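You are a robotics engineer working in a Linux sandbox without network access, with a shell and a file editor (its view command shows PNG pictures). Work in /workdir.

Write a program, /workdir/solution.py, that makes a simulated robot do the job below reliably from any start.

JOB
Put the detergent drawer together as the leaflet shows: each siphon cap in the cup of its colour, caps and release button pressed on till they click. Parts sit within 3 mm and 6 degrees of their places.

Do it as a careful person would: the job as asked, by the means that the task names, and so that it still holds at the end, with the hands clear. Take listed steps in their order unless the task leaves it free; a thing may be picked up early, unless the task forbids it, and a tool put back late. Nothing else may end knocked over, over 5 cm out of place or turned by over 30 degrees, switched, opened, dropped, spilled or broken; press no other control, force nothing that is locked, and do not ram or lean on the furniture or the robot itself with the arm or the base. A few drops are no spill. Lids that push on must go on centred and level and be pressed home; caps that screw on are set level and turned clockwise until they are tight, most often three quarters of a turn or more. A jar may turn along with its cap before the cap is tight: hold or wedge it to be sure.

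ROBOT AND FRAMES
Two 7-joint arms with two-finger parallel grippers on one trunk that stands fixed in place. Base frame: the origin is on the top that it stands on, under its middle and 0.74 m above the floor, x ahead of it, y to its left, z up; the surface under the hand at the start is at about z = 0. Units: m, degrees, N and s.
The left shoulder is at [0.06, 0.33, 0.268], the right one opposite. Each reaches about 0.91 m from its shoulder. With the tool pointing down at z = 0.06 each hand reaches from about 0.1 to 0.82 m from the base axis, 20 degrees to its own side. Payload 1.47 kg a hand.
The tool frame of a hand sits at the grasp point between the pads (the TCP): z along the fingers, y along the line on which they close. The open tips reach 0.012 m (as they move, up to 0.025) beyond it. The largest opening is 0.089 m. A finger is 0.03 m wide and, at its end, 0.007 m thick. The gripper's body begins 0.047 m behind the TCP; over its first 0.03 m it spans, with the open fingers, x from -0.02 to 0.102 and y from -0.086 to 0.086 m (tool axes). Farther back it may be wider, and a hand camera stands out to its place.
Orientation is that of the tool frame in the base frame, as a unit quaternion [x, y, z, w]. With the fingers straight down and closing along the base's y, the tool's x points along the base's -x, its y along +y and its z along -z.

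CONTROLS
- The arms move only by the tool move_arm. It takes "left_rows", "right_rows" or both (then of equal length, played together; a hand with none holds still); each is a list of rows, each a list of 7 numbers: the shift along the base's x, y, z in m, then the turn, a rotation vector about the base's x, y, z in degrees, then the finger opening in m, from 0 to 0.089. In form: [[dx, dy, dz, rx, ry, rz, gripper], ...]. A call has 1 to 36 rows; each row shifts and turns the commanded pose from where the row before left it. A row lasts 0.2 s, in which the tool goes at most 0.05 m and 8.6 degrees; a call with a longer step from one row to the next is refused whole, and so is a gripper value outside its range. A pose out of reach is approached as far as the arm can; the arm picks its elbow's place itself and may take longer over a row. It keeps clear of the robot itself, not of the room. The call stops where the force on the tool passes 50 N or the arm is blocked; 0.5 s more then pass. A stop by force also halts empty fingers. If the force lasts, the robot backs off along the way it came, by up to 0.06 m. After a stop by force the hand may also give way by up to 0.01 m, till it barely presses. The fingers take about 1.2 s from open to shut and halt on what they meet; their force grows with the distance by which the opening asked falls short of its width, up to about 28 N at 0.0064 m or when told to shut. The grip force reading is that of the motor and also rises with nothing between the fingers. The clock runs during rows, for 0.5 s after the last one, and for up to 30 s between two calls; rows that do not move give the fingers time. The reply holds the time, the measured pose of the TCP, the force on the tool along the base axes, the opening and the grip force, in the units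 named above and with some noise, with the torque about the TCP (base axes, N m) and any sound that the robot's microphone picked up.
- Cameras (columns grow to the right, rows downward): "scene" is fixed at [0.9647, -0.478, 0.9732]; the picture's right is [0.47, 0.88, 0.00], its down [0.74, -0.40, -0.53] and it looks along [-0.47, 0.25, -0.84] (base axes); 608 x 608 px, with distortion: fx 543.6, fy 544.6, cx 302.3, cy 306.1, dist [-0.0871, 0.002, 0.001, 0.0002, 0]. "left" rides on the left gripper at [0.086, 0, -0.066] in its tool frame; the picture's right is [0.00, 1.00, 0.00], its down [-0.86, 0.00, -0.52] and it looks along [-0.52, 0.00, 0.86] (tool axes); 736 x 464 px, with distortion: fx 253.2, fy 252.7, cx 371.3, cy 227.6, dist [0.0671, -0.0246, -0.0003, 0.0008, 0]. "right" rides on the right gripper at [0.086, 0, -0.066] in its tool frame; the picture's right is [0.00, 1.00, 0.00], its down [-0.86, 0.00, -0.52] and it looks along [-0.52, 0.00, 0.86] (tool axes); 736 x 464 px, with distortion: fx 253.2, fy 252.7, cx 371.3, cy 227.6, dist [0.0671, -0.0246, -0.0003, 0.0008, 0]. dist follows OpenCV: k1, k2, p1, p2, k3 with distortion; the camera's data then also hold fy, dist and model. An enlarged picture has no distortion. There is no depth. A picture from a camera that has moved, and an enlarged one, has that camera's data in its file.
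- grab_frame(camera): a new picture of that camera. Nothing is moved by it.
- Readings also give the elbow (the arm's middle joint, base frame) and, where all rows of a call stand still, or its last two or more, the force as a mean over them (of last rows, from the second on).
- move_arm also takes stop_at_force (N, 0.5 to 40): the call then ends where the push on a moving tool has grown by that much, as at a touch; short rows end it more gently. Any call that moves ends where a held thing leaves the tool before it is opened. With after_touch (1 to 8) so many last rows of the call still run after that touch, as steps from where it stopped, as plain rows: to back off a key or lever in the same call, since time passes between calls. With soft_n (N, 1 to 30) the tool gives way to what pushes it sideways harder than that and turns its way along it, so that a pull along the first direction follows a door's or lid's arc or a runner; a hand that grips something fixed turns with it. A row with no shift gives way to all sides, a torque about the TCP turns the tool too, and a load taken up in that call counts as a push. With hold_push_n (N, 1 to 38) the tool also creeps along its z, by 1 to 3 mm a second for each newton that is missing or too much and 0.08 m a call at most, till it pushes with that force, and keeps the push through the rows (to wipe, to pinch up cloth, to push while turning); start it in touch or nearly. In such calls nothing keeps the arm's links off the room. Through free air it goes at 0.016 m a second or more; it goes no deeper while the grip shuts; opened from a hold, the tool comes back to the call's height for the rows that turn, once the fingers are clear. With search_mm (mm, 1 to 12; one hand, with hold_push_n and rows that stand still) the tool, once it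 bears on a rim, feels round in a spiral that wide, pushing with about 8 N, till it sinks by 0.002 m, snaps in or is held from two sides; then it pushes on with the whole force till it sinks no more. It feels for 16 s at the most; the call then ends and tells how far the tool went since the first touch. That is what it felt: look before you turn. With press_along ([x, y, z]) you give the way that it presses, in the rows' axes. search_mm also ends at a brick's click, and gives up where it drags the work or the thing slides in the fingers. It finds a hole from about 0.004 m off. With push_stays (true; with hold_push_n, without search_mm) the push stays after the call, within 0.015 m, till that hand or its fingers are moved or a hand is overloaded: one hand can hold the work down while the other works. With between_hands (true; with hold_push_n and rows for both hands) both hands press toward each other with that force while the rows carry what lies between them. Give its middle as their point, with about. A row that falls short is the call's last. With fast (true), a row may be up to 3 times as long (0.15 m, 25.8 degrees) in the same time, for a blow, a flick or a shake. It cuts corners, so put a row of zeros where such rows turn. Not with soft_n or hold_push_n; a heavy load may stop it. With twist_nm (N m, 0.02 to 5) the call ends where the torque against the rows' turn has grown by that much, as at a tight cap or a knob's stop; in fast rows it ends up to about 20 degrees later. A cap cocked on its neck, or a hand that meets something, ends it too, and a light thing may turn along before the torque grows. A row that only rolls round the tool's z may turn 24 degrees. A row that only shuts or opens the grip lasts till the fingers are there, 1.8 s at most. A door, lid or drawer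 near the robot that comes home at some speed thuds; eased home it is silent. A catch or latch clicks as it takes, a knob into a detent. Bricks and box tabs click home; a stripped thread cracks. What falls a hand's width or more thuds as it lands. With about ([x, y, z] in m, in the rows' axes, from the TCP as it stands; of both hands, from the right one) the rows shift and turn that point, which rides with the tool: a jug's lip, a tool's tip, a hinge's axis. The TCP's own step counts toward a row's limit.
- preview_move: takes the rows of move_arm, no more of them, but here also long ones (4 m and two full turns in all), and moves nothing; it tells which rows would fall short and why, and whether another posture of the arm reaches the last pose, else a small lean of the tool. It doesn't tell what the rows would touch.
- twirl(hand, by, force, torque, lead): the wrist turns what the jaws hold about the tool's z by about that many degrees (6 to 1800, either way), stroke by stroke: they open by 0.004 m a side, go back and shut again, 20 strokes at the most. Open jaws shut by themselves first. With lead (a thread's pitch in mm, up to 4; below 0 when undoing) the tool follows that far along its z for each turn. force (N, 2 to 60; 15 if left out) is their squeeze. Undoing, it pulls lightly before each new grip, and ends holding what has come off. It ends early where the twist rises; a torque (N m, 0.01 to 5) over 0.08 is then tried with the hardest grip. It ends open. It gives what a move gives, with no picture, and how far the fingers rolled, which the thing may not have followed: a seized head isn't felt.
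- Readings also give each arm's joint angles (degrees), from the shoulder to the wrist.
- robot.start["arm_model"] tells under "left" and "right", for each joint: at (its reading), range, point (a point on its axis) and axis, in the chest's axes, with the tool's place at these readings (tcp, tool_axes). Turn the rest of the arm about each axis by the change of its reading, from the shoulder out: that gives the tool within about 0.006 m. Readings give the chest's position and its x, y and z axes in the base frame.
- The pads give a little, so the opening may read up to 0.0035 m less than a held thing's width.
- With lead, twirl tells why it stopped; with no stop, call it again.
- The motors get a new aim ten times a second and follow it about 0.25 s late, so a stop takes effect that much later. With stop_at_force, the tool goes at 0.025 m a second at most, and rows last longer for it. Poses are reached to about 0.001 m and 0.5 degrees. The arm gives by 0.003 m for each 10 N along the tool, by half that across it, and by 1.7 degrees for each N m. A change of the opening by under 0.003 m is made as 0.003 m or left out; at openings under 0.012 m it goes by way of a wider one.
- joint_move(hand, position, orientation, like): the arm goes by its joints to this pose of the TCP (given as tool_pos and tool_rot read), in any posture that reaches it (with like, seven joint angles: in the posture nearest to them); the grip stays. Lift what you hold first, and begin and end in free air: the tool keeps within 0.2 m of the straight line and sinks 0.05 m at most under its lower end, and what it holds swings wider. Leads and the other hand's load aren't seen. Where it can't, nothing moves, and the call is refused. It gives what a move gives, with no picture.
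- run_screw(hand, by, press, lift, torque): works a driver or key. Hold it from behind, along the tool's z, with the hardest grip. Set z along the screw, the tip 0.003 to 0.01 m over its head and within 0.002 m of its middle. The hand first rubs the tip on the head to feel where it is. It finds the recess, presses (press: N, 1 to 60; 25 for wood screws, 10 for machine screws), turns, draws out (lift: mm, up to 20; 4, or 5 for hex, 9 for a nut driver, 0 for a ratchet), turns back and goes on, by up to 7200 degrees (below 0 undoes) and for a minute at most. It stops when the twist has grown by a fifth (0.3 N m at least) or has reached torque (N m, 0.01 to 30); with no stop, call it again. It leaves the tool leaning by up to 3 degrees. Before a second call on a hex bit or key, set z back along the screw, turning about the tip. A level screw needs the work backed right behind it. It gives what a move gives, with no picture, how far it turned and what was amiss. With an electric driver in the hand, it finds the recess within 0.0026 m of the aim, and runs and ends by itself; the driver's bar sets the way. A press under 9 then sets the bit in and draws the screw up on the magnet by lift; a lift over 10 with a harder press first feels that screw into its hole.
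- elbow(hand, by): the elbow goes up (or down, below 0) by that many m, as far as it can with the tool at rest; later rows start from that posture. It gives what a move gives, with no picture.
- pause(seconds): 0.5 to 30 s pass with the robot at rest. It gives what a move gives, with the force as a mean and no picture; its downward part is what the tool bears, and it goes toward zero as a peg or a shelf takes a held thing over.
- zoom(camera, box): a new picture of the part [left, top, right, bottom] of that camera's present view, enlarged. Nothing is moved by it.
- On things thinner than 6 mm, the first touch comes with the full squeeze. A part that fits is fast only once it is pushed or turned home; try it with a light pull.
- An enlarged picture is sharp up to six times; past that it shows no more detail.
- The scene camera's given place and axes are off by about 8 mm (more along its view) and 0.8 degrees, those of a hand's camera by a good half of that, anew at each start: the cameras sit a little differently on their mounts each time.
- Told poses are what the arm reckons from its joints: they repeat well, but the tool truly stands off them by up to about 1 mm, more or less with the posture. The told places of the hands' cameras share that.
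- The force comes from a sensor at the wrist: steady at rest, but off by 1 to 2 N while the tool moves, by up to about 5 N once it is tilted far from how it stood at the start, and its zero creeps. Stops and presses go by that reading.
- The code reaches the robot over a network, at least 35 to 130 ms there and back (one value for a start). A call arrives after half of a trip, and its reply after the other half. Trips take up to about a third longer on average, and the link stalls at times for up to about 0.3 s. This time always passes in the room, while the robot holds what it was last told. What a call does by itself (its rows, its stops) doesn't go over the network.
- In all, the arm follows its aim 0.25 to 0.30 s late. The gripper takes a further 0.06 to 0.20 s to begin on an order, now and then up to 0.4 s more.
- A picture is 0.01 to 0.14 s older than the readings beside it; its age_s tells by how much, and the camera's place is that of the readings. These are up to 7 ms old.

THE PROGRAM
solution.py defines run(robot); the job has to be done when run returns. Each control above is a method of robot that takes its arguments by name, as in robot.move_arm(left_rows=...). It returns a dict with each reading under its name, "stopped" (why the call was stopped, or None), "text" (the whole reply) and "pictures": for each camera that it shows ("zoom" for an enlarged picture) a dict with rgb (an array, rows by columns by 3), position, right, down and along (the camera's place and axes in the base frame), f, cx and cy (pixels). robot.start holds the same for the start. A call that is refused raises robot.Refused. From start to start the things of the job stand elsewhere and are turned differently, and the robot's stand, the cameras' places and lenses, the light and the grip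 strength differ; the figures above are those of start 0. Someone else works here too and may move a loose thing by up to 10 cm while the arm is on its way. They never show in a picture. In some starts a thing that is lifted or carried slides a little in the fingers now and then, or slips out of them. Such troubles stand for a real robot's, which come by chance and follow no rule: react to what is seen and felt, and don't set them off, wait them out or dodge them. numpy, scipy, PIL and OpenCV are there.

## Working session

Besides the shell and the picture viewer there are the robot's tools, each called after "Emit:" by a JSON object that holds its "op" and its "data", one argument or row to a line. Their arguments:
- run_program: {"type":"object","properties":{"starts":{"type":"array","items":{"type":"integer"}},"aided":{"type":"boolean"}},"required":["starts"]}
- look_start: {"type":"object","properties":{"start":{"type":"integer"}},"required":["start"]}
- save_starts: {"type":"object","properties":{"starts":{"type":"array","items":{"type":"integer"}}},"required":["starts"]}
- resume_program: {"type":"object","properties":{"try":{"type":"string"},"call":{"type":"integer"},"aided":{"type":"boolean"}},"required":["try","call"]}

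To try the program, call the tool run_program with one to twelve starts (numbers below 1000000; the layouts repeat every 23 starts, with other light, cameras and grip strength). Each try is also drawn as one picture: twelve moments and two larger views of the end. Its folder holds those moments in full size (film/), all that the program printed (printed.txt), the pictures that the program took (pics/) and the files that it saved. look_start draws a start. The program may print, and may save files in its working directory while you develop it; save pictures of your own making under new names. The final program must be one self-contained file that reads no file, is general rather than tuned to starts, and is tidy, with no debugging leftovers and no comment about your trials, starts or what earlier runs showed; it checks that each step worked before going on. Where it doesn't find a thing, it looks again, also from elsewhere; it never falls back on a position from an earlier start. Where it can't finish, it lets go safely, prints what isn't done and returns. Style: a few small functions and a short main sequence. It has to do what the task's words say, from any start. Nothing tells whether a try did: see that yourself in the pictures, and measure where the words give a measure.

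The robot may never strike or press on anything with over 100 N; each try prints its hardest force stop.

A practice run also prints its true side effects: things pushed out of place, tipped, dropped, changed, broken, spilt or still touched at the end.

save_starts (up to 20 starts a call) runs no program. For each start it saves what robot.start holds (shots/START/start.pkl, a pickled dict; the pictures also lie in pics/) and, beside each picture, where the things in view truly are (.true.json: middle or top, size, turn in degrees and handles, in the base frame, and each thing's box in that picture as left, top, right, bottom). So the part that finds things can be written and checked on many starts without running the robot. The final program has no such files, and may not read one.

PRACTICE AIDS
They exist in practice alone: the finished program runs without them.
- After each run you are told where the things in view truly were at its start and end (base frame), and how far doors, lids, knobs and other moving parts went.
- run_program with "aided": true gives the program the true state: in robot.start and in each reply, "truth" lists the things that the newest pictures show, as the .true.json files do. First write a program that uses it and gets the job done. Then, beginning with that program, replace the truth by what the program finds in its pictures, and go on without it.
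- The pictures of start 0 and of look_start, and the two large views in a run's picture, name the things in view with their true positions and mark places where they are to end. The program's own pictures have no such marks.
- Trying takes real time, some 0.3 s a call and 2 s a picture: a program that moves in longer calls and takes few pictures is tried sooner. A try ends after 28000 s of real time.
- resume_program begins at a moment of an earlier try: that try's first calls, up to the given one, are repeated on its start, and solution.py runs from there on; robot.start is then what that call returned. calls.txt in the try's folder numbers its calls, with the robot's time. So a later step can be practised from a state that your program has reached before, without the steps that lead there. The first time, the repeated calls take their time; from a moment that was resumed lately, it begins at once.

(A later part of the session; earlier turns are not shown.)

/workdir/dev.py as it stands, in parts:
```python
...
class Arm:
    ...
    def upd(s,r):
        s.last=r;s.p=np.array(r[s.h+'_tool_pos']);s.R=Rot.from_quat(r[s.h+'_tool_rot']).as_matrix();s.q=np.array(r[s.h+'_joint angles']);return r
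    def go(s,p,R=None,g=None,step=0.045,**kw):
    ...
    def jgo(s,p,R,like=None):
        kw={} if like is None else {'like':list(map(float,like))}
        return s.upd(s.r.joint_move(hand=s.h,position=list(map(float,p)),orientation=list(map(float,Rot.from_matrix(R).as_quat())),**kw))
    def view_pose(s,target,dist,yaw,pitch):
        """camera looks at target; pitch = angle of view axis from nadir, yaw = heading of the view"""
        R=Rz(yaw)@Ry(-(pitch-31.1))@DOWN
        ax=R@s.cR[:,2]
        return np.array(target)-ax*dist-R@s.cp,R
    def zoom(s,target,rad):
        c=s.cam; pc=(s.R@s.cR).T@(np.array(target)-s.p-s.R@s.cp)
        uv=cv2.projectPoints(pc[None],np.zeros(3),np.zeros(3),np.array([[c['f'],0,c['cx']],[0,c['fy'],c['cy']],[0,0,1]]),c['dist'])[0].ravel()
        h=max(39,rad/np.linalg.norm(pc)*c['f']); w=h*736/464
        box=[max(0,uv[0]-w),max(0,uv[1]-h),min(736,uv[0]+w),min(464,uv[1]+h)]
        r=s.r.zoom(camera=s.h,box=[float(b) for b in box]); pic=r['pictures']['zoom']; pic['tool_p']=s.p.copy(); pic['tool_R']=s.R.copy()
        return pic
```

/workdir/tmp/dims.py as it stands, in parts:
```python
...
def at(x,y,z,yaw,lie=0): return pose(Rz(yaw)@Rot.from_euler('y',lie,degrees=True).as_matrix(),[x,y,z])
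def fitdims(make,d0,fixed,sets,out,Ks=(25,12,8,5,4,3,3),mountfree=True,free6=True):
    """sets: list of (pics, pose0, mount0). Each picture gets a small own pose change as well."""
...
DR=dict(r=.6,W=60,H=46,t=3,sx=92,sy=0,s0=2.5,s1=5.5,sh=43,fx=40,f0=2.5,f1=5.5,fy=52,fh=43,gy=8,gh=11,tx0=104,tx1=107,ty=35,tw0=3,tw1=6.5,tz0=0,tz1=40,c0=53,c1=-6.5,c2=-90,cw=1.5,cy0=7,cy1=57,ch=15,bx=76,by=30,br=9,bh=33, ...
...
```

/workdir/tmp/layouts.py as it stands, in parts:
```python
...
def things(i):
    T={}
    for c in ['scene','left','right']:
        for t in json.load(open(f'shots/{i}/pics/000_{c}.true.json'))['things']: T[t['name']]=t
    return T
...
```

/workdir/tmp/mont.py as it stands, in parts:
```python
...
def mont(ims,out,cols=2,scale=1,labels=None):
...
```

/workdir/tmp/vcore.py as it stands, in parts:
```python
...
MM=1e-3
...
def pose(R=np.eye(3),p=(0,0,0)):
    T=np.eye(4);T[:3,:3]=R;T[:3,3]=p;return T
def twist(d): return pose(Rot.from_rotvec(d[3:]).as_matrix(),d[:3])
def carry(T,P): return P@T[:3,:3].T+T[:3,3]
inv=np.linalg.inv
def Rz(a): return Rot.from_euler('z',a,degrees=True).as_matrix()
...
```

View /workdir/tmp/v.png

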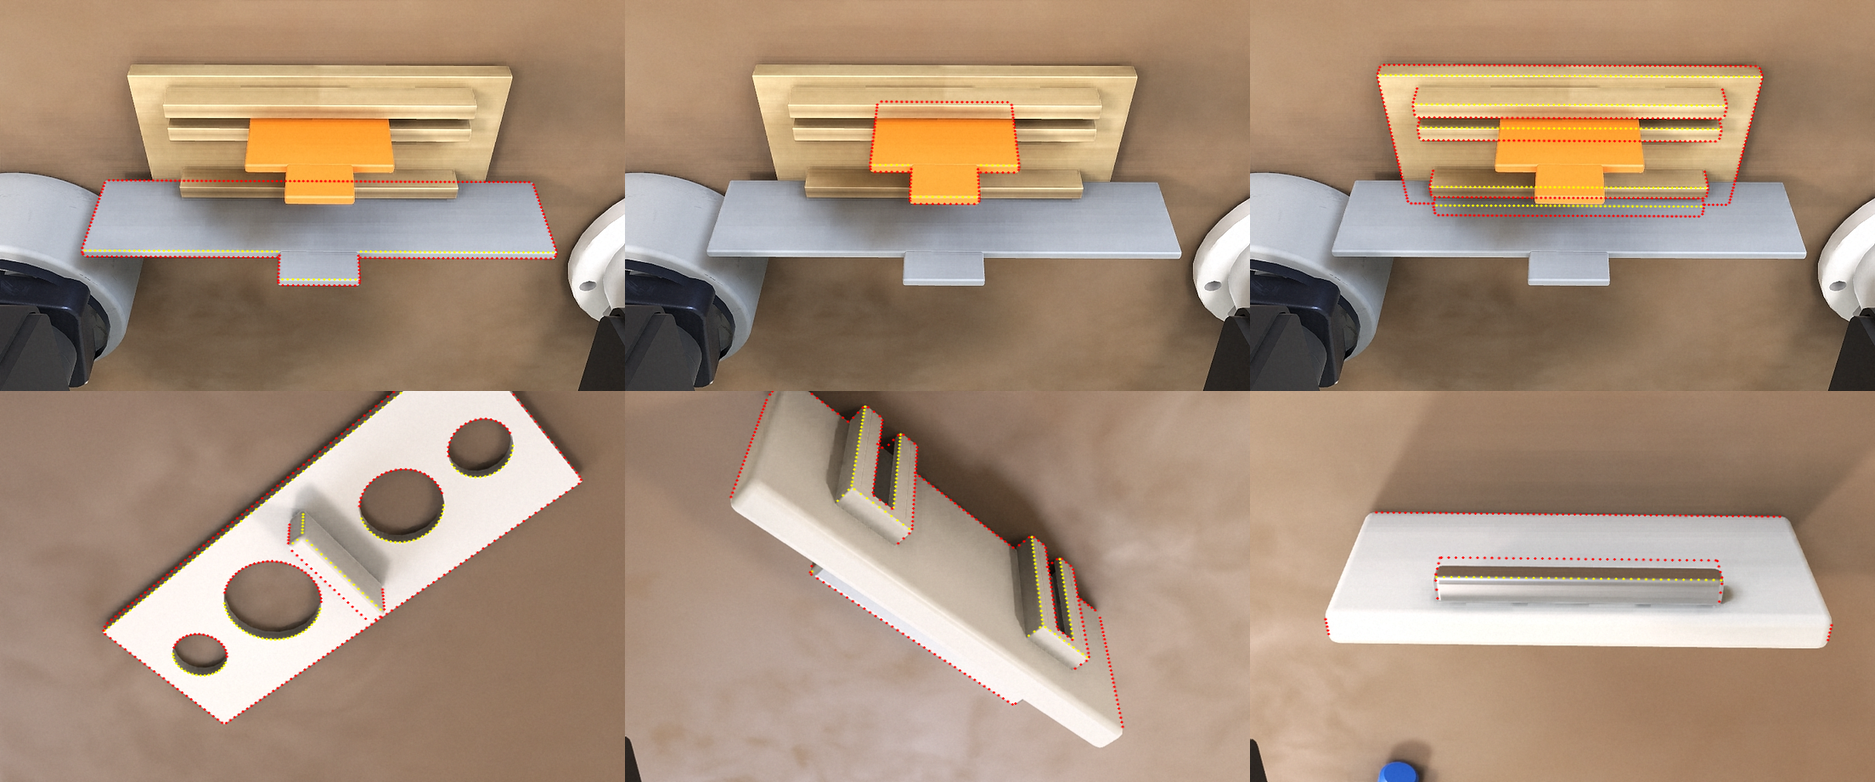

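Emit:
{"op": "save_starts", "data": {
  "starts": [23,24,25,36,46,47,59,82,33,29,43]
}}

```text
shots/23: start.pkl, pics/000_scene.true.json, pics/000_right.true.json, pics/000_left.true.json
shots/24: start.pkl, pics/000_scene.true.json, pics/000_right.true.json, pics/000_left.true.json
shots/25: start.pkl, pics/000_scene.true.json, pics/000_right.true.json, pics/000_left.true.json
shots/36: start.pkl, pics/000_scene.true.json, pics/000_right.true.json, pics/000_left.true.json
shots/46: start.pkl, pics/000_scene.true.json, pics/000_right.true.json, pics/000_left.true.json
start 47: the simulator could not run this start; take another
shots/59: start.pkl, pics/000_scene.true.json, pics/000_right.true.json, pics/000_left.true.json
start 82: the simulator could not run this start; take another
shots/33: start.pkl, pics/000_scene.true.json, pics/000_right.true.json, pics/000_left.true.json
shots/29: start.pkl, pics/000_scene.true.json, pics/000_right.true.json, pics/000_left.true.json
shots/43: start.pkl, pics/000_scene.true.json, pics/000_right.true.json, pics/000_left.true.json
```

```bash
cd /workdir; python3 - <<'E'
import sys,pickle,os; sys.path.insert(0,'tmp')
from layouts import things
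for i in (0,23,46,1,24,47,2,25,36,59,82,10,33,6,29,20,43):
    if not os.path.exists(f'shots/{i}/start.pkl'): continue
    T=things(i); d=pickle.load(open(f'shots/{i}/start.pkl','rb'))
    print(i,i%23,len(T),[(T[n]['centre'][:2],T[n]['yaw']) for n in('detergent drawer','bleach cup','leaflet')],d['left_tool_pos'],d['scene']['position'],d['left']['f'],d['left']['position']-d['left_tool_pos'],d['left']['along'],d['left']['rgb'].shape)
import numpy as np
for i in range(0,23,2):
    d=pickle.load(open(f'shots/{i}/start.pkl','rb')); print(i,d['left']['f'],d['right']['f'],d['left']['position']-d['left_tool_pos'],d['left']['along'],d['left']['rgb'].shape,d['left']['dist'])
E
head -60 runs/005_start0/calls.txt | tr '\n' ';'
```

```text
1 1.2 s move_arm;2 3.3 s joint_move;3 4.4 s pause;4 4.5 s zoom;5 6.8 s joint_move;6 8.0 s pause;7 8.1 s zoom;8 10.1 s joint_move;9 11.2 s pause;10 11.4 s zoom;11 17.1 s joint_move;12 18.2 s pause;13 18.4 s zoom;14 20.2 s joint_move;15 21.3 s pause;16 21.4 s zoom;17 23.1 s joint_move;18 24.2 s pause;19 24.4 s zoom;20 27.2 s joint_move;21 28.3 s pause;22 28.4 s zoom;23 30.0 s joint_move;24 31.2 s pause;25 31.3 s zoom;26 32.9 s joint_move;27 34.0 s pause;28 34.1 s zoom;29 36.2 s joint_move;30 37.3 s pause;31 37.5 s zoom;32 39.1 s joint_move;33 40.2 s pause;34 40.3 s zoom;35 42.0 s joint_move;36 43.1 s pause;37 43.3 s zoom;38 44.5 s move_arm;39 46.2 s move_arm;40 48.1 s joint_move;41 49.2 s pause;42 49.3 s zoom;43 51.2 s joint_move;44 52.3 s pause;45 52.4 s zoom;46 58.7 s joint_move;47 59.8 s pause;48 60.0 s zoom;49 61.5 s joint_move;50 62.6 s pause;51 62.7 s zoom;52 64.3 s joint_move;53 65.4 s pause;54 65.5 s zoom;55 68.2 s joint_move;56 69.3 s pause;57 69.4 s zoom;58 71.3 s joint_move;59 72.4 s pause;60 72.6 s zoom;Traceback (most recent call last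):
  File "<stdin>", line 6, in <module>
KeyError: 'scene'
```

```bash
cd /workdir; python3 - <<'E'
import sys,pickle,os; sys.path.insert(0,'tmp')
from layouts import things
for i in (0,23,46,1,24,2,25,36,59,10,33,6,29,20,43):
    if not os.path.exists(f'shots/{i}/start.pkl'): continue
    T=things(i); d=pickle.load(open(f'shots/{i}/start.pkl','rb')); p=d['pictures']
    print(i,i%23,len(T),[(T[n]['centre'][:2],T[n]['yaw']) for n in('detergent drawer','bleach cup','leaflet')],d['left_tool_pos'],p['scene']['position'])
for i in range(0,23,2):
    d=pickle.load(open(f'shots/{i}/start.pkl','rb')); p=d['pictures'];print(i,p['left']['f'],p['right']['f'],p['left']['position']-d['left_tool_pos'],p['left']['along'],p['left']['rgb'].shape,p['left']['dist'])
E
```

```text
0 0 11 [([0.374, -0.256], -160.0), ([0.269, 0.113], -151.0), ([0.249, -0.566], 139.0)] [0.4625, -0.0198, 0.3378] [ 0.9647 -0.478   0.9732]
23 0 12 [([0.374, -0.256], -160.0), ([0.269, 0.113], -151.0), ([0.249, -0.566], 139.0)] [0.3883, -0.0492, 0.2972] [ 1.043  -0.4019  0.9429]
46 0 12 [([0.374, -0.256], -160.0), ([0.269, 0.113], -151.0), ([0.249, -0.566], 139.0)] [0.4582, -0.0665, 0.2576] [ 1.3653 -0.3892  1.1387]
1 1 12 [([0.332, 0.354], 135.0), ([0.407, 0.178], -135.0), ([0.633, 0.183], -132.0)] [0.4384, 0.4678, 0.2534] [-0.4391 -0.0462  0.3629]
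24 1 11 [([0.332, 0.354], 135.0), ([0.407, 0.178], -135.0), ([0.633, 0.183], -132.0)] [0.3609, 0.5521, 0.3538] [0.5668 1.5911 1.1575]
2 2 12 [([0.333, -0.172], -54.0), ([0.287, -0.317], -87.0), ([0.534, -0.026], -53.0)] [0.4594, -0.0533, 0.2237] [ 0.0379 -0.1946  0.9814]
25 2 12 [([0.333, -0.172], -54.0), ([0.287, -0.317], -87.0), ([0.534, -0.026], -53.0)] [0.3855, -0.0681, 0.3417] [ 0.2639 -0.9636  0.5723]
36 13 12 [([0.382, -0.265], -124.0), ([0.673, -0.513], 165.0), ([0.503, -0.019], -51.0)] [0.4551, -0.0837, 0.2777] [-0.4029 -0.0676  1.1684]
59 13 12 [([0.382, -0.265], -124.0), ([0.673, -0.513], 165.0), ([0.503, -0.019], -51.0)] [0.3875, -0.0589, 0.2848] [ 0.2255 -1.1104  1.1609]
10 10 11 [([0.361, -0.361], 138.0), ([0.555, -0.668], -127.0), ([0.549, -0.142], -35.0)] [0.4624, -0.0256, 0.3351] [ 0.6733 -0.9319  0.888 ]
33 10 12 [([0.361, -0.361], 138.0), ([0.555, -0.668], -127.0), ([0.549, -0.142], -35.0)] [0.4623, -0.0144, 0.3385] [ 0.4606 -1.1615  0.7071]
6 6 11 [([0.251, 0.232], -1.0), ([0.198, -0.189], 34.0), ([0.563, 0.284], -77.0)] [0.3849, 0.4851, 0.285] [-0.0993  0.031   0.779 ]
29 6 11 [([0.251, 0.232], -1.0), ([0.198, -0.189], 34.0), ([0.563, 0.284], -77.0)] [0.4228, 0.5031, 0.335] [ 0.0302 -0.1363  1.0644]
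20 20 11 [([0.272, -0.435], 121.0), ([0.786, -0.532], 139.0), ([0.525, -0.049], -52.0)] [0.4545, -0.0884, 0.2457] [ 0.4954 -1.2924  0.5543]
43 20 11 [([0.272, -0.435], 121.0), ([0.786, -0.532], 139.0), ([0.525, -0.049], -52.0)] [0.4557, -0.0806, 0.2757] [ 0.357  -0.9638  0.9837]
0 253.2 253.2 [-0.0873  0.      0.0662] [ 5.173e-01  4.000e-04 -8.559e-01] (464, 736, 3) [ 0.0671 -0.0246 -0.0003  0.0008  0.    ]
2 253.2 253.2 [-0.0873 -0.0003  0.0665] [ 5.181e-01 -2.000e-04 -8.554e-01] (464, 736, 3) [ 0.0671 -0.0246 -0.0003  0.0008  0.    ]
4 253.2 253.2 [-0.0863 -0.0011  0.0665] [ 0.518  -0.001  -0.8553] (464, 736, 3) [ 0.0671 -0.0246 -0.0003  0.0008  0.    ]
6 253.2 253.2 [-0.0864  0.0009  0.0664] [ 5.177e-01  1.000e-04 -8.556e-01] (464, 736, 3) [ 0.0671 -0.0246 -0.0003  0.0008  0.    ]
8 253.2 253.2 [-0.0864  0.0006  0.0661] [ 5.185e-01  8.000e-04 -8.550e-01] (464, 736, 3) [ 0.0671 -0.0246 -0.0003  0.0008  0.    ]
10 253.2 253.2 [-0.0873  0.0008  0.0664] [ 5.183e-01  7.000e-04 -8.552e-01] (464, 736, 3) [ 0.0671 -0.0246 -0.0003  0.0008  0.    ]
12 253.2 253.2 [-0.0863 -0.0006  0.0664] [ 0.5182  0.0013 -0.8553] (464, 736, 3) [ 0.0671 -0.0246 -0.0003  0.0008  0.    ]
14 253.2 253.2 [-8.55e-02 -1.00e-04  6.65e-02] [ 5.181e-01 -3.000e-04 -8.554e-01] (464, 736, 3) [ 0.0671 -0.0246 -0.0003  0.0008  0.    ]
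16 253.2 253.2 [-0.0876  0.0001  0.0664] [ 5.181e-01 -7.000e-04 -8.553e-01] (464, 736, 3) [ 0.0671 -0.0246 -0.0003  0.0008  0.    ]
18 253.2 253.2 [-0.0872 -0.0003  0.0667] [ 0.5153  0.0015 -0.8571] (464, 736, 3) [ 0.0671 -0.0246 -0.0003  0.0008  0.    ]
20 253.2 253.2 [-0.0868  0.001   0.0665] [ 0.5177  0.001  -0.8556] (464, 736, 3) [ 0.0671 -0.0246 -0.0003  0.0008  0.    ]
22 253.2 253.2 [-0.0859  0.0009  0.0668] [ 5.183e-01 -1.000e-04 -8.552e-01] (464, 736, 3) [ 0.0671 -0.0246 -0.0003  0.0008  0.    ]
```

```bash
cd /workdir; cat > tmp/cm.py <<'E'
import sys; sys.path.insert(0,'tmp')
from dims import *
def campose(p): return pose(np.array([p['right'],p['down'],p['along']]).T,p['position'])
for h in('left','right'):
    A=[]
    for p in P5:
        if p['hand']==h:
            X=inv(pose(p['tool_R'],p['tool_p']))@campose(p); A.append(np.r_[X[:3,3]/MM,Rot.from_matrix(X[:3,:3]).as_rotvec(degrees=True)])
    A=np.array(A);print(h,A.mean(0),A.std(0),A.min(0),A.max(0))
E
python3 tmp/cm.py
cat > tmp/armfit.py <<'E'
import sys,pickle; sys.path.insert(0,'tmp')
from vcore import *; from mont import mont
AX=np.array([[0,0,1],[0,1,0],[0,0,1],[0,1,0],[0,0,1],[0,1,0],[0,0,1.]])
PT=np.array([[0,0,0],[0,0,0],[0,0,293],[52.5,0,293],[-25,0,635.5],[-25,0,635.5],[-101,0,732.5]])*MM
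def frames(h,q):
    s=-1 if h=='left' else 1;T=pose(p=[.06,-.33*s,.268]);out=[T]
    for k in range(7):
        R=Rot.from_rotvec(AX[k]*np.radians(q[k])*(s if k%2==0 else 1)).as_matrix();T=T@pose(R,PT[k]-R@PT[k]);out.append(T)
    return out
exec(open('tmp/links.txt').read())
ims=[]
for i in eval(sys.argv[1]):
    d=pickle.load(open(f'shots/{i}/start.pkl','rb'));p=d['pictures']['scene'];im=cv2.resize(p['rgb'],None,fx=1.5,fy=1.5);C=pose(np.array([p['right'],p['down'],p['along']]).T,p['position'])
    K=np.array([[p['f'],0,p['cx']],[0,p['fy'],p['cy']],[0,0,1]])
    def cap(T,a,b,r,col):
        m=np.zeros(im.shape[:2],'u1');P=carry(inv(C)@T,np.linspace(a,b,20)*MM)
        if (P[:,2]<.1).any() or (abs(P[:,:2]/P[:,2:])>1.2).any(): return
        uv=cv2.projectPoints(P,np.zeros(3),np.zeros(3),K,p['dist'])[0][:,0]*1.5
        for u,z in zip(uv,P[:,2]): cv2.circle(m,(int(u[0]),int(u[1])),int(1.5*r*MM*p['f']/z),255,-1)
        cv2.drawContours(im,cv2.findContours(m,cv2.RETR_EXTERNAL,cv2.CHAIN_APPROX_NONE)[0],-1,col,1)
    for h in('left','right'):
        F=frames(h,d[h+'_joint angles'])
        for k,a,b,r in LINKS: cap(F[k],a,b,r,[(0,0,0),(255,0,0),(0,160,0),(0,0,255),(255,0,255),(0,200,200),(255,128,0),(0,0,0)][k])
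    for a,b,r in MAST: cap(np.eye(4),a,b,r,(255,255,0))
    ims.append(im)
mont(ims,'tmp/v.png',2)
E
cat > tmp/links.txt <<'E'
LINKS=[(0,(0,0,-268),(0,0,-120),48),(1,(0,0,-100),(0,30,-40),50),(1,(0,50,0),(0,0,0),50),(2,(0,-50,0),(0,0,0),50),(2,(0,-50,0),(0,0,130),48),(2,(0,0,130),(0,0,190),46),
(3,(0,0,190),(52,-45,293),46),(4,(52,45,293),(-25,10,370),45),(4,(-25,0,370),(-25,0,460),42),(5,(-25,0,460),(-25,50,635),40),(6,(-25,0,635),(-101,0,635),40),(6,(-101,0,635),(-101,0,720),39)]
MAST=[((0,0,0),(0,0,40),45),((0,0,50),(0,0,900),22)]
E
python3 tmp/armfit.py "[1,3,4,9]"
```

```text
left [ 86.21  -0.35 -66.55 -24.4  -24.4   87.58] [0.71 0.4  0.3  0.07 0.1  0.11] [ 84.99  -1.04 -67.05 -24.51 -24.58  87.39] [ 87.64   0.55 -65.81 -24.21 -24.2   87.78]
right [ 86.74   0.04 -65.93 -24.38 -24.34  87.59] [1.17 1.2  0.43 0.09 0.15 0.13] [ 84.8   -2.35 -66.94 -24.53 -24.64  87.38] [ 88.14   1.99 -64.82 -24.12 -23.93  87.81]
```

View /workdir/tmp/v.png

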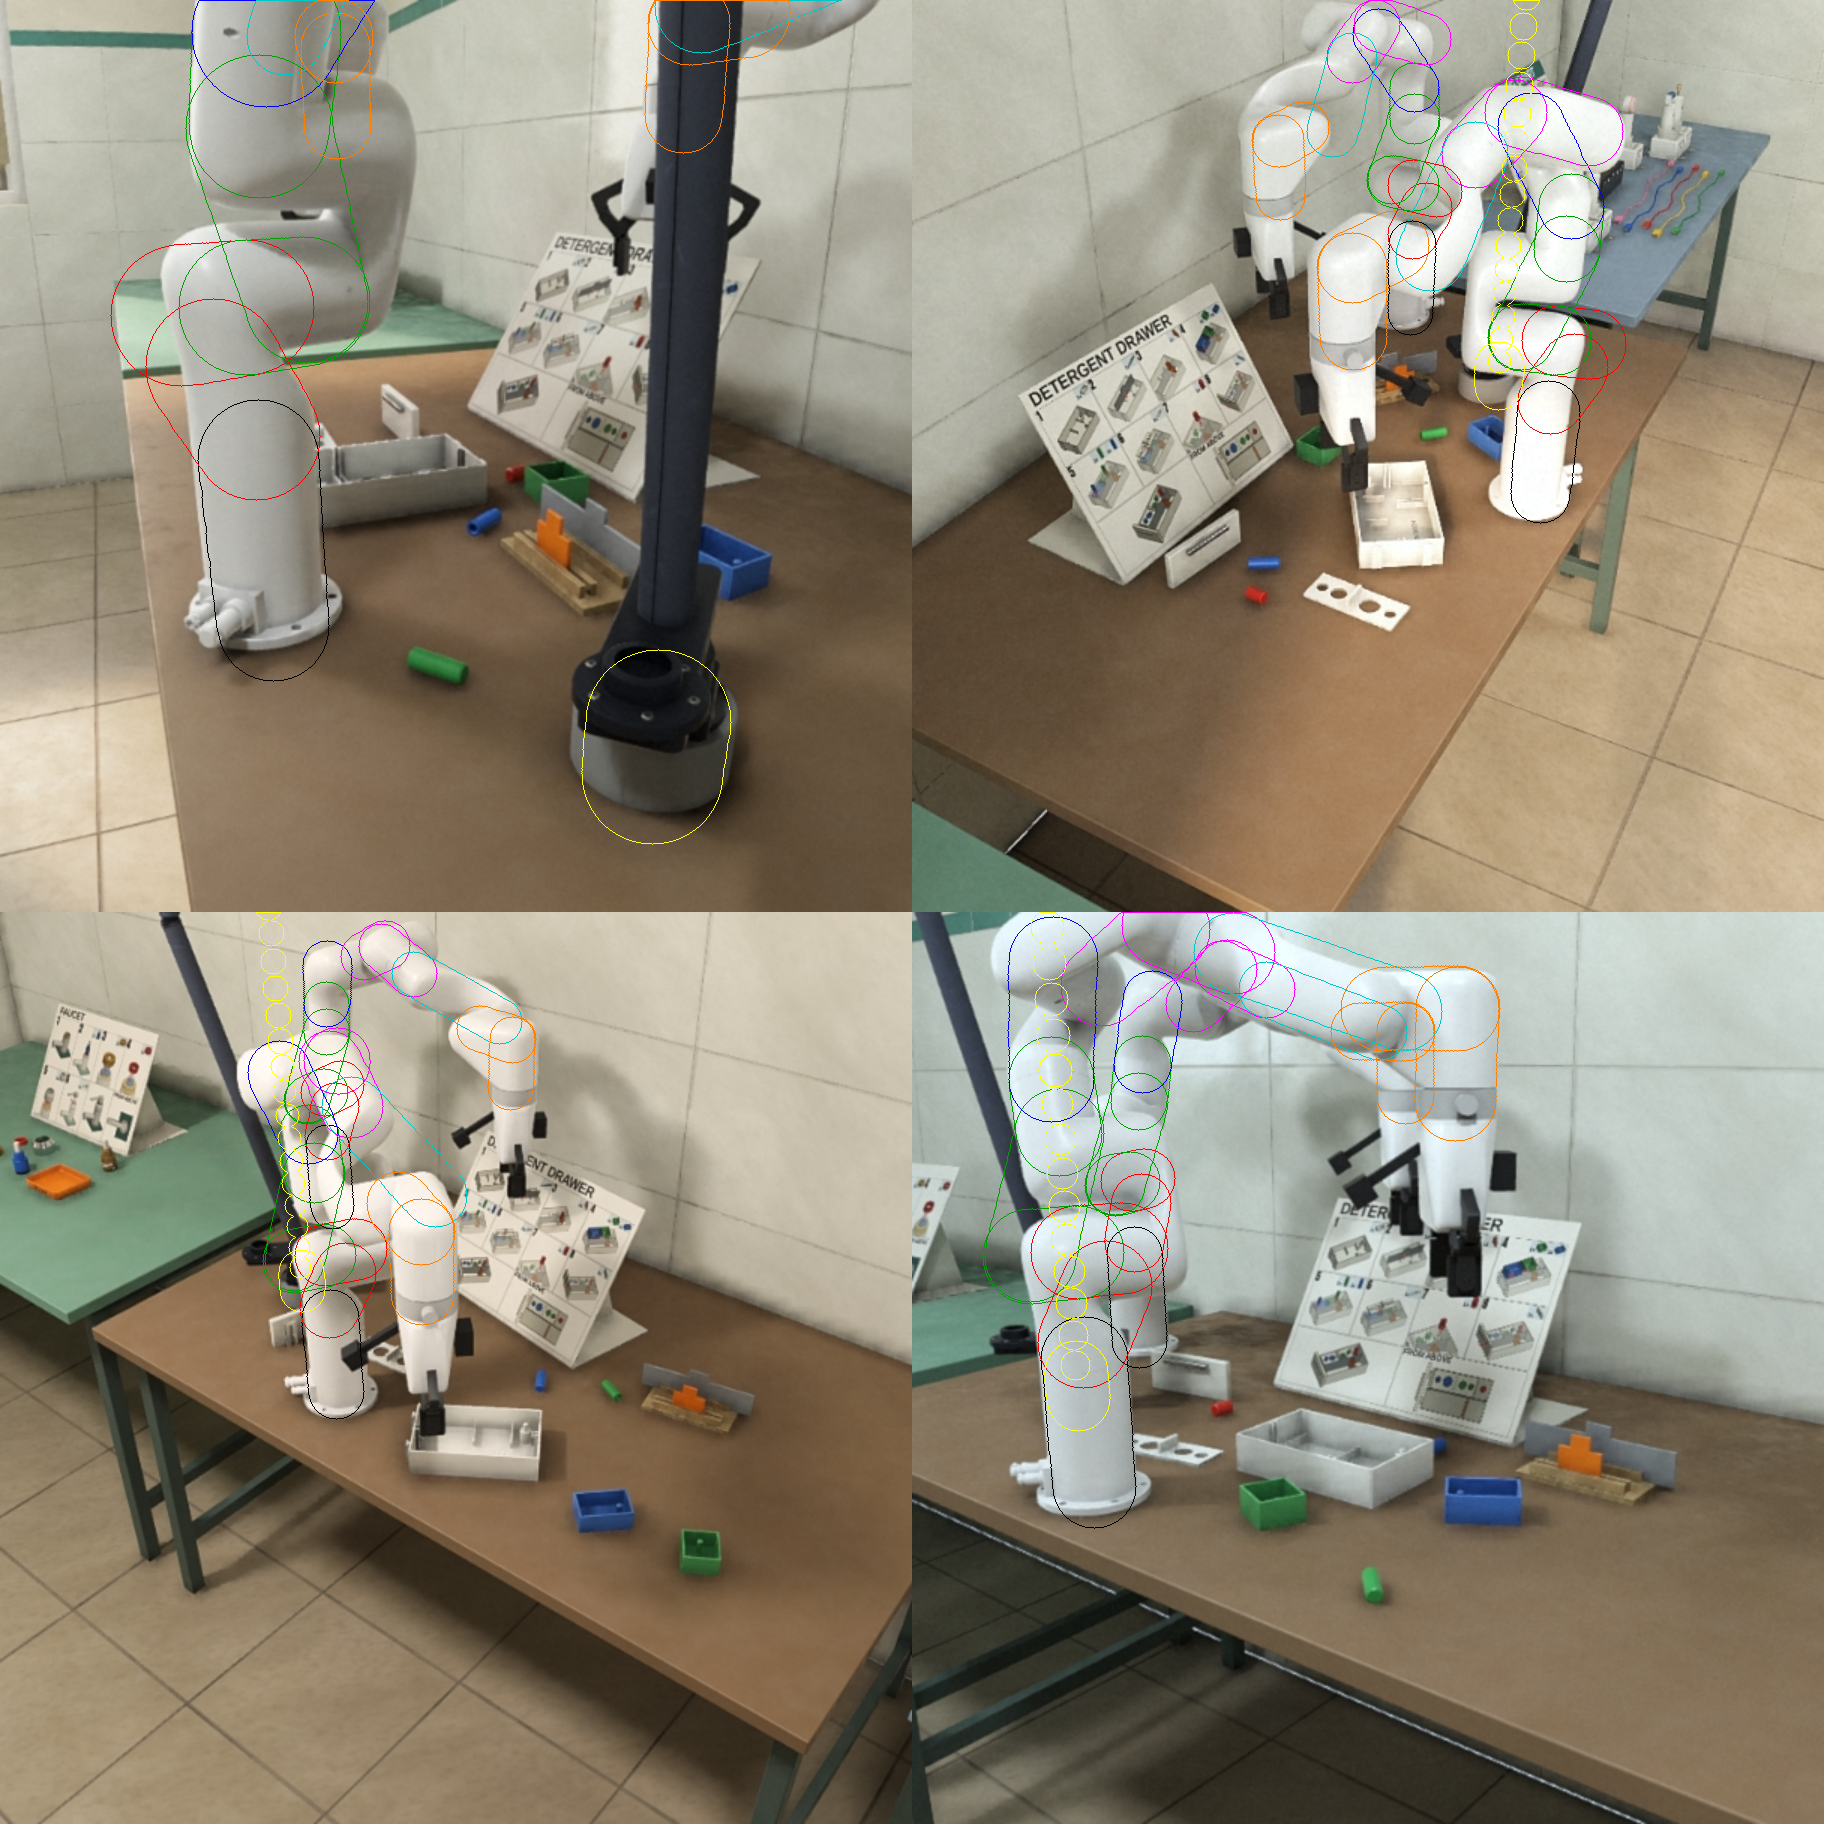

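```bash
cd /workdir; cat > tmp/kin.py <<'E'
import numpy as np
from scipy.spatial.transform import Rotation as Rot
MM=1e-3
OFF=np.array([[0,0,0],[0,0,0],[0,0,293],[52.5,0,0],[-77.5,0,342.5],[0,0,0],[-76,0,97]])*MM
LO=np.array([-175,-116,-175,-3,-175,-95,-175.]);HI=np.array([175,118,175,181,175,178,175.])
def fk(h,q):
    s=-1 if h=='left' else 1;q=np.radians(np.atleast_2d(q))*[s,1,s,1,s,1,s];c,sn=np.cos(q),np.sin(q)
    F=np.tile(np.eye(4),(len(q),9,1,1));F[:,0,:3,3]=[.06,-.33*s,.268]
    for k in range(7):
        A=F[:,k];B=F[:,k+1];B[:]=A;B[:,:3,3]+=A[:,:3,:3]@OFF[k];i,j=(0,1) if k%2==0 else (2,0)
        B[:,:3,i]=A[:,:3,i]*c[:,k,None]+A[:,:3,j]*sn[:,k,None];B[:,:3,j]=A[:,:3,j]*c[:,k,None]-A[:,:3,i]*sn[:,k,None]
    F[:,8]=F[:,7]@np.array([[-1,0,0,0],[0,-1,0,0],[0,0,1,.15],[0,0,0,1]]);return F
def jac(h,F):
    s=-1 if h=='left' else 1
    ax=np.stack([F[:,k+1,:3,2]*s if k%2==0 else F[:,k+1,:3,1] for k in range(7)],1)
    return np.concatenate([np.cross(ax,F[:,8:,:3,3]-F[:,1:8,:3,3]),.3*ax],2).transpose(0,2,1)
def ik(h,T,q,n=40):
    q=np.array(np.atleast_2d(q),float)
    for i in range(n):
        F=fk(h,q);J=jac(h,F);e=np.c_[T[...,:3,3]-F[:,8,:3,3],.3*Rot.from_matrix(T[...,:3,:3]@F[:,8,:3,:3].transpose(0,2,1)).as_rotvec()]
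        d=np.degrees((J.transpose(0,2,1)@np.linalg.solve(J@J.transpose(0,2,1)+1e-4*np.eye(6),e[...,None]))[...,0])
        q=np.clip(q+d/np.maximum(1,abs(d).max(1,keepdims=True)/25),LO+3,HI-3)
    return q,np.linalg.norm(e,axis=1)
E
cat > solution.py <<'E'
import sys; sys.path.insert(0,'/workdir');sys.path.insert(0,'/workdir/tmp')
from dev import *
from kin import *
import time
np.set_printoptions(precision=1,suppress=True,linewidth=200)
def run(robot):
    A=Arm(robot,'right'); pics=[]; t0=time.time(); rng=np.random.default_rng(0)
    def T4(p,R): T=np.eye(4);T[:3,:3]=R;T[:3,3]=p;return T
    def jq(q):
        T=fk('right',q)[0,8];q0=A.q;c0=A.last['clock']
        try: A.jgo(T[:3,3],T[:3,:3],q)
        except robot.Refused as e: print('refused',q,e); return False
        print('dq %.0f dt %.1f'%(abs(A.q-q0).max(),A.last['clock']-c0),'posture err',A.q-q,'pos err',(A.p-T[:3,3])*1e3); return True
    c=np.array([.332,-.294,.023])
    for yaw,pitch,dist in((47,25,.3),(20,30,.3),(-10,30,.3),(-43,20,.3),(-90,25,.3),(-133,30,.3),(-170,30,.3),(150,30,.3),(100,25,.3),(47,10,.25),(90,31,.22),(140,31,.22),(-160,31,.22),(-110,31,.22),(-60,31,.22)):
        p,R=A.view_pose(c,dist,yaw,pitch)
        if yaw<40 and yaw>-50: p=p+[0.05,-0.05,0]
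        seeds=np.array([0,-20,0,130,0,70,0.])+rng.normal(size=(30,7))*[20,10,20,10,10,10,100]
        Q,e=ik('right',T4(p,R),seeds); cost=e*1e4+abs(Q[:,2])/60+abs(Q[:,4])/60+abs(Q-A.q).max(1)/200
        if jq(Q[cost.argmin()]):
            p0=A.p.copy()
            pic=A.zoom(c,0.085); A.upd(robot.pause(seconds=.5)); print('settle',(A.p-p0)*1e3,(pic['position']-A.zoom(c,.085)['position'])*1e3 if len(pics)<3 else '')
            pic.update(tool_p=A.p.copy(),tool_R=A.R.copy(),q=A.q.copy()); pics.append(pic)
    for d in([0,0,-.08],[0,0,.16],[.1,-.15,0],[-.15,-.05,-.1]):
        q0=A.q.copy();p0=A.p.copy();A.go(A.p+d);q=q0
        for t in np.linspace(0,1,10): q=ik('right',T4(p0+t*np.array(d),A.R),q,4)[0][0]
        print('rows',q0,A.q,'pred err',A.q-q)
    A.go(A.p+[0,0,.2])
    links=[]
    for q in([-8,60,0,90,0,-10,0],[-98,10,0,100,0,60,0]):
        if jq(np.array(q,float)):
            p=robot.grab_frame(camera='scene')['pictures']['scene'];p['q']=A.q.copy();links.append(p)
    pickle.dump((pics,links),open('pics.pkl','wb')); print(time.time()-t0)
E
sed -i 's/\[-8,60,0,90,0,-10,0\],\[-98,10,0,100,0,60,0\]/[-8,0,0,90,0,90,0],[-98,0,0,90,0,90,0],[-98,60,0,90,0,-10,0],[-98,90,0,0,0,0,0],[-45,80,0,0,0,0,0]/; s/,\[-98,90,0,0,0,0,0\],\[-45,80,0,0,0,0,0\]/,[-45,60,90,90,0,0,0]/;s/\[-45,60,90,90,0,0,0\]/[-30,0,0,90,90,0,0]/' solution.py
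```

```text
(no output)
```

Emit:
{"op": "run_program", "data": {
  "starts": [9],
  "aided": true
}}

```text
start 9: the program ran to its end; ended at 68 s after 61 calls; force stops 0; side effects: none; picture: runs/008_start9/film.png
truly, at the start (base frame, m): detergent drawer middle [0.332, -0.294, 0.023], turned -43.0 degrees; drawer divider middle [0.637, -0.346, 0.036], turned -45.0 degrees; liquid flap middle [0.606, -0.377, 0.035], turned 45.0 degrees; softener cup middle [0.481, -0.438, 0.016], turned -12.0 degrees; bleach cup middle [0.258, -0.417, 0.016], turned -69.0 degrees; cup cover middle [0.132, -0.193, 0.009], turned -35.0 degrees; drawer front middle [0.155, 0.048, 0.029], turned 53.0 degrees; blue siphon cap middle [0.459, -0.247, 0.008], turned -135.0 degrees; green siphon cap middle [0.342, -0.603, 0.008], turned 89.0 degrees; release button middle [0.201, -0.055, 0.009], turned 42.0 degrees; leaflet middle [0.489, -0.019, 0.133], turned -47.0 degrees; slotted block middle [0.621, -0.361, 0.01], turned -45.0 degrees
truly, at the end (base frame, m): detergent drawer middle [0.332, -0.294, 0.023], turned -43.0 degrees; drawer divider middle [0.637, -0.346, 0.036], turned -45.0 degrees; liquid flap middle [0.606, -0.377, 0.035], turned 45.0 degrees; softener cup middle [0.481, -0.438, 0.016], turned -12.0 degrees; bleach cup middle [0.258, -0.417, 0.016], turned -69.0 degrees; cup cover middle [0.132, -0.193, 0.009], turned -35.0 degrees; drawer front middle [0.155, 0.048, 0.029], turned 53.0 degrees; blue siphon cap middle [0.459, -0.247, 0.008], turned -135.0 degrees; green siphon cap middle [0.342, -0.603, 0.008], turned 89.0 degrees; release button middle [0.201, -0.055, 0.009], turned 42.0 degrees; leaflet middle [0.489, -0.019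, 0.133], turned -47.0 degrees
r [-0.1 -0.   0.4]
settle [-0.1  0.3 -0.1] [ 0.  -0.1  0. ]
dq 22 dt 1.3 posture err [-0.5 -0.4  0.6  0.1  0.3 -0.  -0.3] pos err [ 0.2 -0.4 -0. ]
settle [0.  0.  0.1] [ 0.6  0.4 -0.3]
dq 312 dt 6.9 posture err [ 1.2 -0.  -1.1 -0.  -0.3 -0.1  0.3] pos err [0.2 0.1 0.1]
settle [-0.2 -0.3 -0.3] 
dq 64 dt 2.1 posture err [ 0.6 -0.1 -0.3  0.1 -0.4 -0.2  0.5] pos err [0.2 0.7 0.3]
settle [-0.4 -0.7 -0.5] 
dq 46 dt 1.8 posture err [-0.3 -0.1  0.2  0.1  0.1 -0.3  0.1] pos err [ 0.2 -0.1 -0.2]
settle [-0.3  0.  -0.2] 
dq 30 dt 1.4 posture err [ 0.4  0.2 -0.5 -0.1 -0.1  0.1  0.3] pos err [ 0.4 -0.3  0.4]
settle [-0.5  0.4 -0.2] 
dq 33 dt 1.5 posture err [-0.7 -0.   0.5  0.1  0.4 -0.1 -0.4] pos err [-0.2 -0.2  0.1]
settle [0.1 0.2 0. ] 
dq 51 dt 1.8 posture err [-1.  -0.   1.   0.1  0.6 -0.2 -0.5] pos err [ 0.1  0.4 -0.2]
settle [-0.1 -0.4  0.4] 
dq 74 dt 2.2 posture err [-0.5 -0.1  0.5  0.  -0.1 -0.  -0.1] pos err [-0.  -0.3  0.6]
settle [-0.1 -0.1  0. ] 
dq 63 dt 2.0 posture err [-1.4 -0.3  1.5  0.2  1.  -0.1 -0.9] pos err [-0.3 -0.1  0.6]
settle [ 0.3  0.3 -0.8] 
dq 47 dt 1.7 posture err [ 0.7  0.2 -0.7 -0.1 -0.5  0.2  0.2] pos err [0.  0.3 0.1]
settle [-0.1  0.1  0.1] 
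dq 56 dt 1.9 posture err [ 0.2  0.1 -0.1  0.  -0.3  0.   0.2] pos err [ 0.  -0.1  0.1]
settle [0.1 0.2 0.2] 
dq 46 dt 1.7 posture err [ 0.6  0.3 -0.4 -0.2 -0.4  0.3  0.4] pos err [-0.   0.1  0.3]
settle [ 0.1 -0.1 -0.1] 
dq 51 dt 1.8 posture err [ 0.2 -0.1 -0.1  0.1 -0.3 -0.1  0.5] pos err [ 0.  -0.  -0.2]
settle [0.1 0.1 0. ] 
rows [  11.7  -36.5    1.8  163.1    1.3   53.3 -107.5] [  12.   -22.     1.6  169.3    1.1   32.8 -107.3] pred err [ 0.3 -0.2 -0.5  0.  -0.3  0.2  0.2]
rows [  12.   -22.     1.6  169.3    1.1   32.8 -107.3] [  11.4  -42.7    1.7  153.1    1.2   69.3 -107.6] pred err [-0.5  0.1  0.5  0.1  0.4 -0.2 -0.4]
rows [  11.4  -42.7    1.7  153.1    1.2   69.3 -107.6] [   4.4  -20.   -16.8  136.5   -6.2   62.9 -128.6] pred err [ 0.8 -0.1 -0.7  0.1 -0.3 -0.1  0.3]
rows [   4.4  -20.   -16.8  136.5   -6.2   62.9 -128.6] [ -11.1  -41.1  -25.2  167.   -20.3   53.1 -138.1] pred err [-0.6  0.1  0.6  0.1  0.5 -0.1 -0.4]
dq 139 dt 3.5 posture err [-0.2  0.   0.3  0.1 -0.2 -0.1  0.4] pos err [-0.1  0.4 -0.1]
dq 46 dt 2.7 posture err [ 45.5   0.1 -45.7   0.    0.    0.1  -0.2] pos err [-1.6  0.4 -0.4]
dq 100 dt 2.7 posture err [ 0.2  0.1  0.  -0.1  1.1  0.  -0.9] pos err [-0.6 -0.1 -0. ]
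dq 89 dt 3.5 posture err [-2.5  0.1  2.4 -0.1  0.5 -0.1 -0.5] pos err [-0.5 -1.3 -0.7]
181.41283178329468
```

```bash
cd /workdir; cat > tmp/cm.py <<'E'
import sys; sys.path.insert(0,'tmp')
from dims import *
import kin
def campose(p): return pose(np.array([p['right'],p['down'],p['along']]).T,p['position'])
pics,links=pickle.load(open('runs/008_start9/pics.pkl','rb'))
A=[]
for p in pics:
    X=inv(pose(p['tool_R'],p['tool_p']))@campose(p); A.append(np.r_[X[:3,3]/MM,Rot.from_matrix(X[:3,:3]).as_rotvec(degrees=True),(campose(p)[:3,3]-p['tool_p']-p['tool_R']@[.086,0,-.066])/MM,(kin.fk('right',p['q'])[0,8,:3,3]-p['tool_p'])/MM])
print(np.array(A))
DR.update(r=.5,sx=91,s0=2.4,s1=5.4,sh=46,f0=2.4,f1=5.4,fy=51,fh=46,gh=14,ty=36,tw1=7,tz1=42,c0=54,c1=-6,cy0=9,ch=16,by=31,bh=30,ph=43)
T0=at(.332,-.294,0,-43)@pose(p=[.0035,0,0])
def handeye(V,cam):
    def res(x):
        M=twist(x[:6]*MM);T=T0@twist(x[6:]*MM)
        pts=np.array([[-.1,-.06,.046],[.1,-.06,.046],[.1,.06,.046],[-.1,.06,.046]])
        return np.concatenate([(carry(cam(p)@M@X,pts)-carry(T,pts)).ravel()/MM for p,X in V]+[x*1e-3])
    r=least_squares(res,np.zeros(12),loss='soft_l1',f_scale=.3);print(r.x);print(r.fun[:-12].reshape(-1,4,3).mean(1).T);return twist(r.x[:6]*MM)
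M=np.eye(4)
for Ks in((25,12,8,5,4,3,3),(8,5,4,3,3)):
    V=fitdims(drawer,DR,list(DR),[(pics,T0,M)],[],Ks=Ks);V=[(v[0],v[1]) for v in V]
    M=handeye(V,campose)
N=pose(Rot.from_euler('y',-31.13,degrees=True).as_matrix()@Rz(90),[.086,0,-.066])
handeye(V,lambda p:pose(p['tool_R'],p['tool_p'])@N)
E
python3 tmp/cm.py
```

```text
[[ 85.47  -1.96 -65.65 -24.35 -24.23  87.57   1.77  -0.98  -0.41  -0.19   0.18  -0.18]
 [ 84.67  -1.19 -65.98 -24.42 -24.26  87.99   1.66  -0.66  -0.03   0.16   0.25  -0.16]
 [ 84.26   0.35 -65.57 -24.15 -24.48  87.83   1.76   0.05  -0.46  -0.24   0.07  -0.48]
 [ 85.05   1.02 -66.34 -24.31 -24.37  87.58   1.43   0.06   0.15  -0.15  -0.48  -0.15]
 [ 86.5    2.22 -66.31 -24.45 -24.51  87.72   2.22   0.47   0.37  -0.09   0.12  -0.46]
 [ 87.56   2.28 -65.89 -24.33 -24.52  87.71   2.73  -0.42  -0.07  -0.26   0.03  -0.4 ]
 [ 88.35   1.3  -65.5  -24.47 -24.6   87.82   2.55  -0.87  -0.46  -0.18   0.11  -0.29]
 [ 88.24  -0.09 -65.83 -24.45 -24.63  87.63   1.99  -1.04  -0.12   0.04  -0.01  -0.24]
 [ 86.64  -1.5  -65.26 -24.37 -24.49  87.86   1.61  -0.44  -0.67  -0.07  -0.05  -0.33]
 [ 84.68  -1.6  -66.42 -24.35 -24.3   87.76   2.11  -0.07  -0.08  -0.14   0.27  -0.57]
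 [ 87.19  -1.64 -66.65 -24.41 -24.45  87.68   1.64  -1.19   0.66  -0.17  -0.2   -0.11]
 [ 88.4   -1.12 -65.44 -24.53 -24.41  87.61   2.56  -0.68  -0.56  -0.07   0.14  -0.4 ]
 [ 87.79   0.78 -65.76 -24.36 -24.46  87.53   1.95  -0.12  -0.24   0.26  -0.08  -0.16]
 [ 86.82   1.52 -65.79 -24.39 -24.41  87.53   1.71   0.25  -0.22  -0.39  -0.13  -0.55]
 [ 85.19   1.36 -66.05 -24.23 -24.43  87.73   1.58  -0.02   0.05  -0.01   0.14   0.23]]
3 med [0.14 0.16 0.15 0.18 0.14 0.14 0.14 0.14 0.16 0.17 0.17 0.15 0.14 0.14 0.14]
{'r': 0.5, 'W': 60.0, 'H': 46.0, 't': 3.0, 'sx': 91.0, 'sy': 0.0, 's0': 2.4, 's1': 5.4, 'sh': 46.0, 'fx': 40.0, 'f0': 2.4, 'f1': 5.4, 'fy': 51.0, 'fh': 46.0, 'gy': 8.0, 'gh': 14.0, 'tx0': 104.0, 'tx1': 107.0, 'ty': 36.0, 'tw0': 3.0, 'tw1': 7.0, 'tz0': 0.0, 'tz1': 42.0, 'c0': 54.0, 'c1': -6.0, 'c2': -90.0, 'cw': 1.5, 'cy0': 9.0, 'cy1': 57.0, 'ch': 16.0, 'bx': 76.0, 'by': 31.0, 'br': 9.0, 'bh': 30.0, 'pr': 4.0, 'ph': 43.0}
[ -3.45  -3.49  -1.28  -1.6   11.43  -2.21   0.88  -0.11  -0.42  -1.3    1.32 -10.43]
[[ 0.01 -0.06  0.24 -2.28 -0.07  0.06 -0.22 -0.06 -0.13  0.2   0.1   0.13 -0.05  0.16  0.05]
 [-0.3   0.03 -0.01  1.99 -0.24 -0.11  0.01 -0.22  0.06  0.08  0.    0.    0.15  0.07  0.02]
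 [-0.16 -0.36 -0.28 -0.16  0.24  0.04  0.08  0.4   0.09 -0.04  0.09 -0.08  0.25 -0.01 -0.08]]
3 med [0.14 0.16 0.15 0.13 0.14 0.14 0.14 0.14 0.16 0.17 0.17 0.15 0.14 0.15 0.14]
{'r': 0.5, 'W': 60.0, 'H': 46.0, 't': 3.0, 'sx': 91.0, 'sy': 0.0, 's0': 2.4, 's1': 5.4, 'sh': 46.0, 'fx': 40.0, 'f0': 2.4, 'f1': 5.4, 'fy': 51.0, 'fh': 46.0, 'gy': 8.0, 'gh': 14.0, 'tx0': 104.0, 'tx1': 107.0, 'ty': 36.0, 'tw0': 3.0, 'tw1': 7.0, 'tz0': 0.0, 'tz1': 42.0, 'c0': 54.0, 'c1': -6.0, 'c2': -90.0, 'cw': 1.5, 'cy0': 9.0, 'cy1': 57.0, 'ch': 16.0, 'bx': 76.0, 'by': 31.0, 'br': 9.0, 'bh': 30.0, 'pr': 4.0, 'ph': 43.0}
[ -3.41  -3.6   -1.08  -1.53  11.29  -1.93   0.9   -0.12  -0.66  -1.23   1.27 -10.72]
[[-0.02 -0.06  0.24 -0.34 -0.08  0.06 -0.21 -0.06 -0.13  0.13  0.09  0.12 -0.05  0.17  0.06]
 [-0.3   0.06  0.02  0.18 -0.19 -0.09  0.03 -0.2   0.04  0.03  0.02  0.01  0.16  0.08  0.05]
 [-0.16 -0.36 -0.28 -0.14  0.24  0.03  0.07  0.39  0.09 -0.03  0.09 -0.08  0.25 -0.01 -0.08]]
[-3.5  -3.6  -2.18 -2.02 10.91 -1.28 -0.46 -0.94  0.49 -0.54 -0.01 -9.38]
[[ 0.43 -0.33  0.17 -0.1  -0.49 -0.26  0.04  0.4  -0.58 -0.05  0.04  0.02  0.12  0.07  0.33]
 [ 0.07 -0.    0.53 -0.26 -0.24 -0.03  0.18 -0.49 -0.39 -0.07  0.25  0.15  0.15  0.06  0.12]
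 [ 0.45 -0.44  0.33 -0.34 -0.44 -0.09 -0.01 -0.07  0.62  0.07 -0.8   0.14  0.28  0.03 -0.1 ]]
```

```bash
cd /workdir; cat > tmp/links.txt <<'E'
LINKS=[(0,(0,0,-268),(0,0,-120),46),(1,(0,0,-100),(0,0,0),46),(1,(0,-5,0),(0,50,0),46),(2,(0,50,0),(0,85,0),46),(2,(0,85,0),(0,85,95),40),(2,(0,85,110),(0,0,110),42),(2,(0,0,110),(0,0,190),44),
(3,(0,0,190),(45,0,280),44),(3,(52,0,293),(52,-30,293),44),(4,(52,-30,293),(52,-75,293),44),(4,(52,-75,293),(-25,-60,380),36),(4,(-25,-60,380),(-25,0,400),40),(4,(-25,0,400),(-25,0,480),40),(5,(-25,0,480),(-25,-55,570),36),(5,(-25,-55,570),(-25,-55,635),36),(6,(-25,-30,635),(-25,10,635),38),(6,(-25,0,635),(-101,0,635),38),(6,(-101,0,635),(-101,0,720),39)]
MAST=[((0,0,0),(0,0,40),48),((-70,0,80),(70,0,90),30),((0,0,90),(-230,0,900),22)]
E
sed -i 's/^for i in eval(sys.argv\[1\]):/L8=pickle.load(open("runs\/008_start9\/pics.pkl","rb"))[1]\nfor i in eval(sys.argv[1]):/; s/d=pickle.load(open(f.shots\/{i}\/start.pkl.,.rb.));p=d\[.pictures.\]\[.scene.\];/d=pickle.load(open(f"shots\/{i if i>=0 else 9}\/start.pkl","rb"));p=d["pictures"]["scene"]\n    if i<0: p=L8[-i-1];d["right_joint angles"]=p["q"]\n    /' tmp/armfit.py; sed -i "s/for h in('left','right'):/for h in(('left','right') if i>=0 else ('right',)):/" tmp/armfit.py; python3 tmp/armfit.py "[-1,-3,1,12]"
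```

```text
(no output)
```

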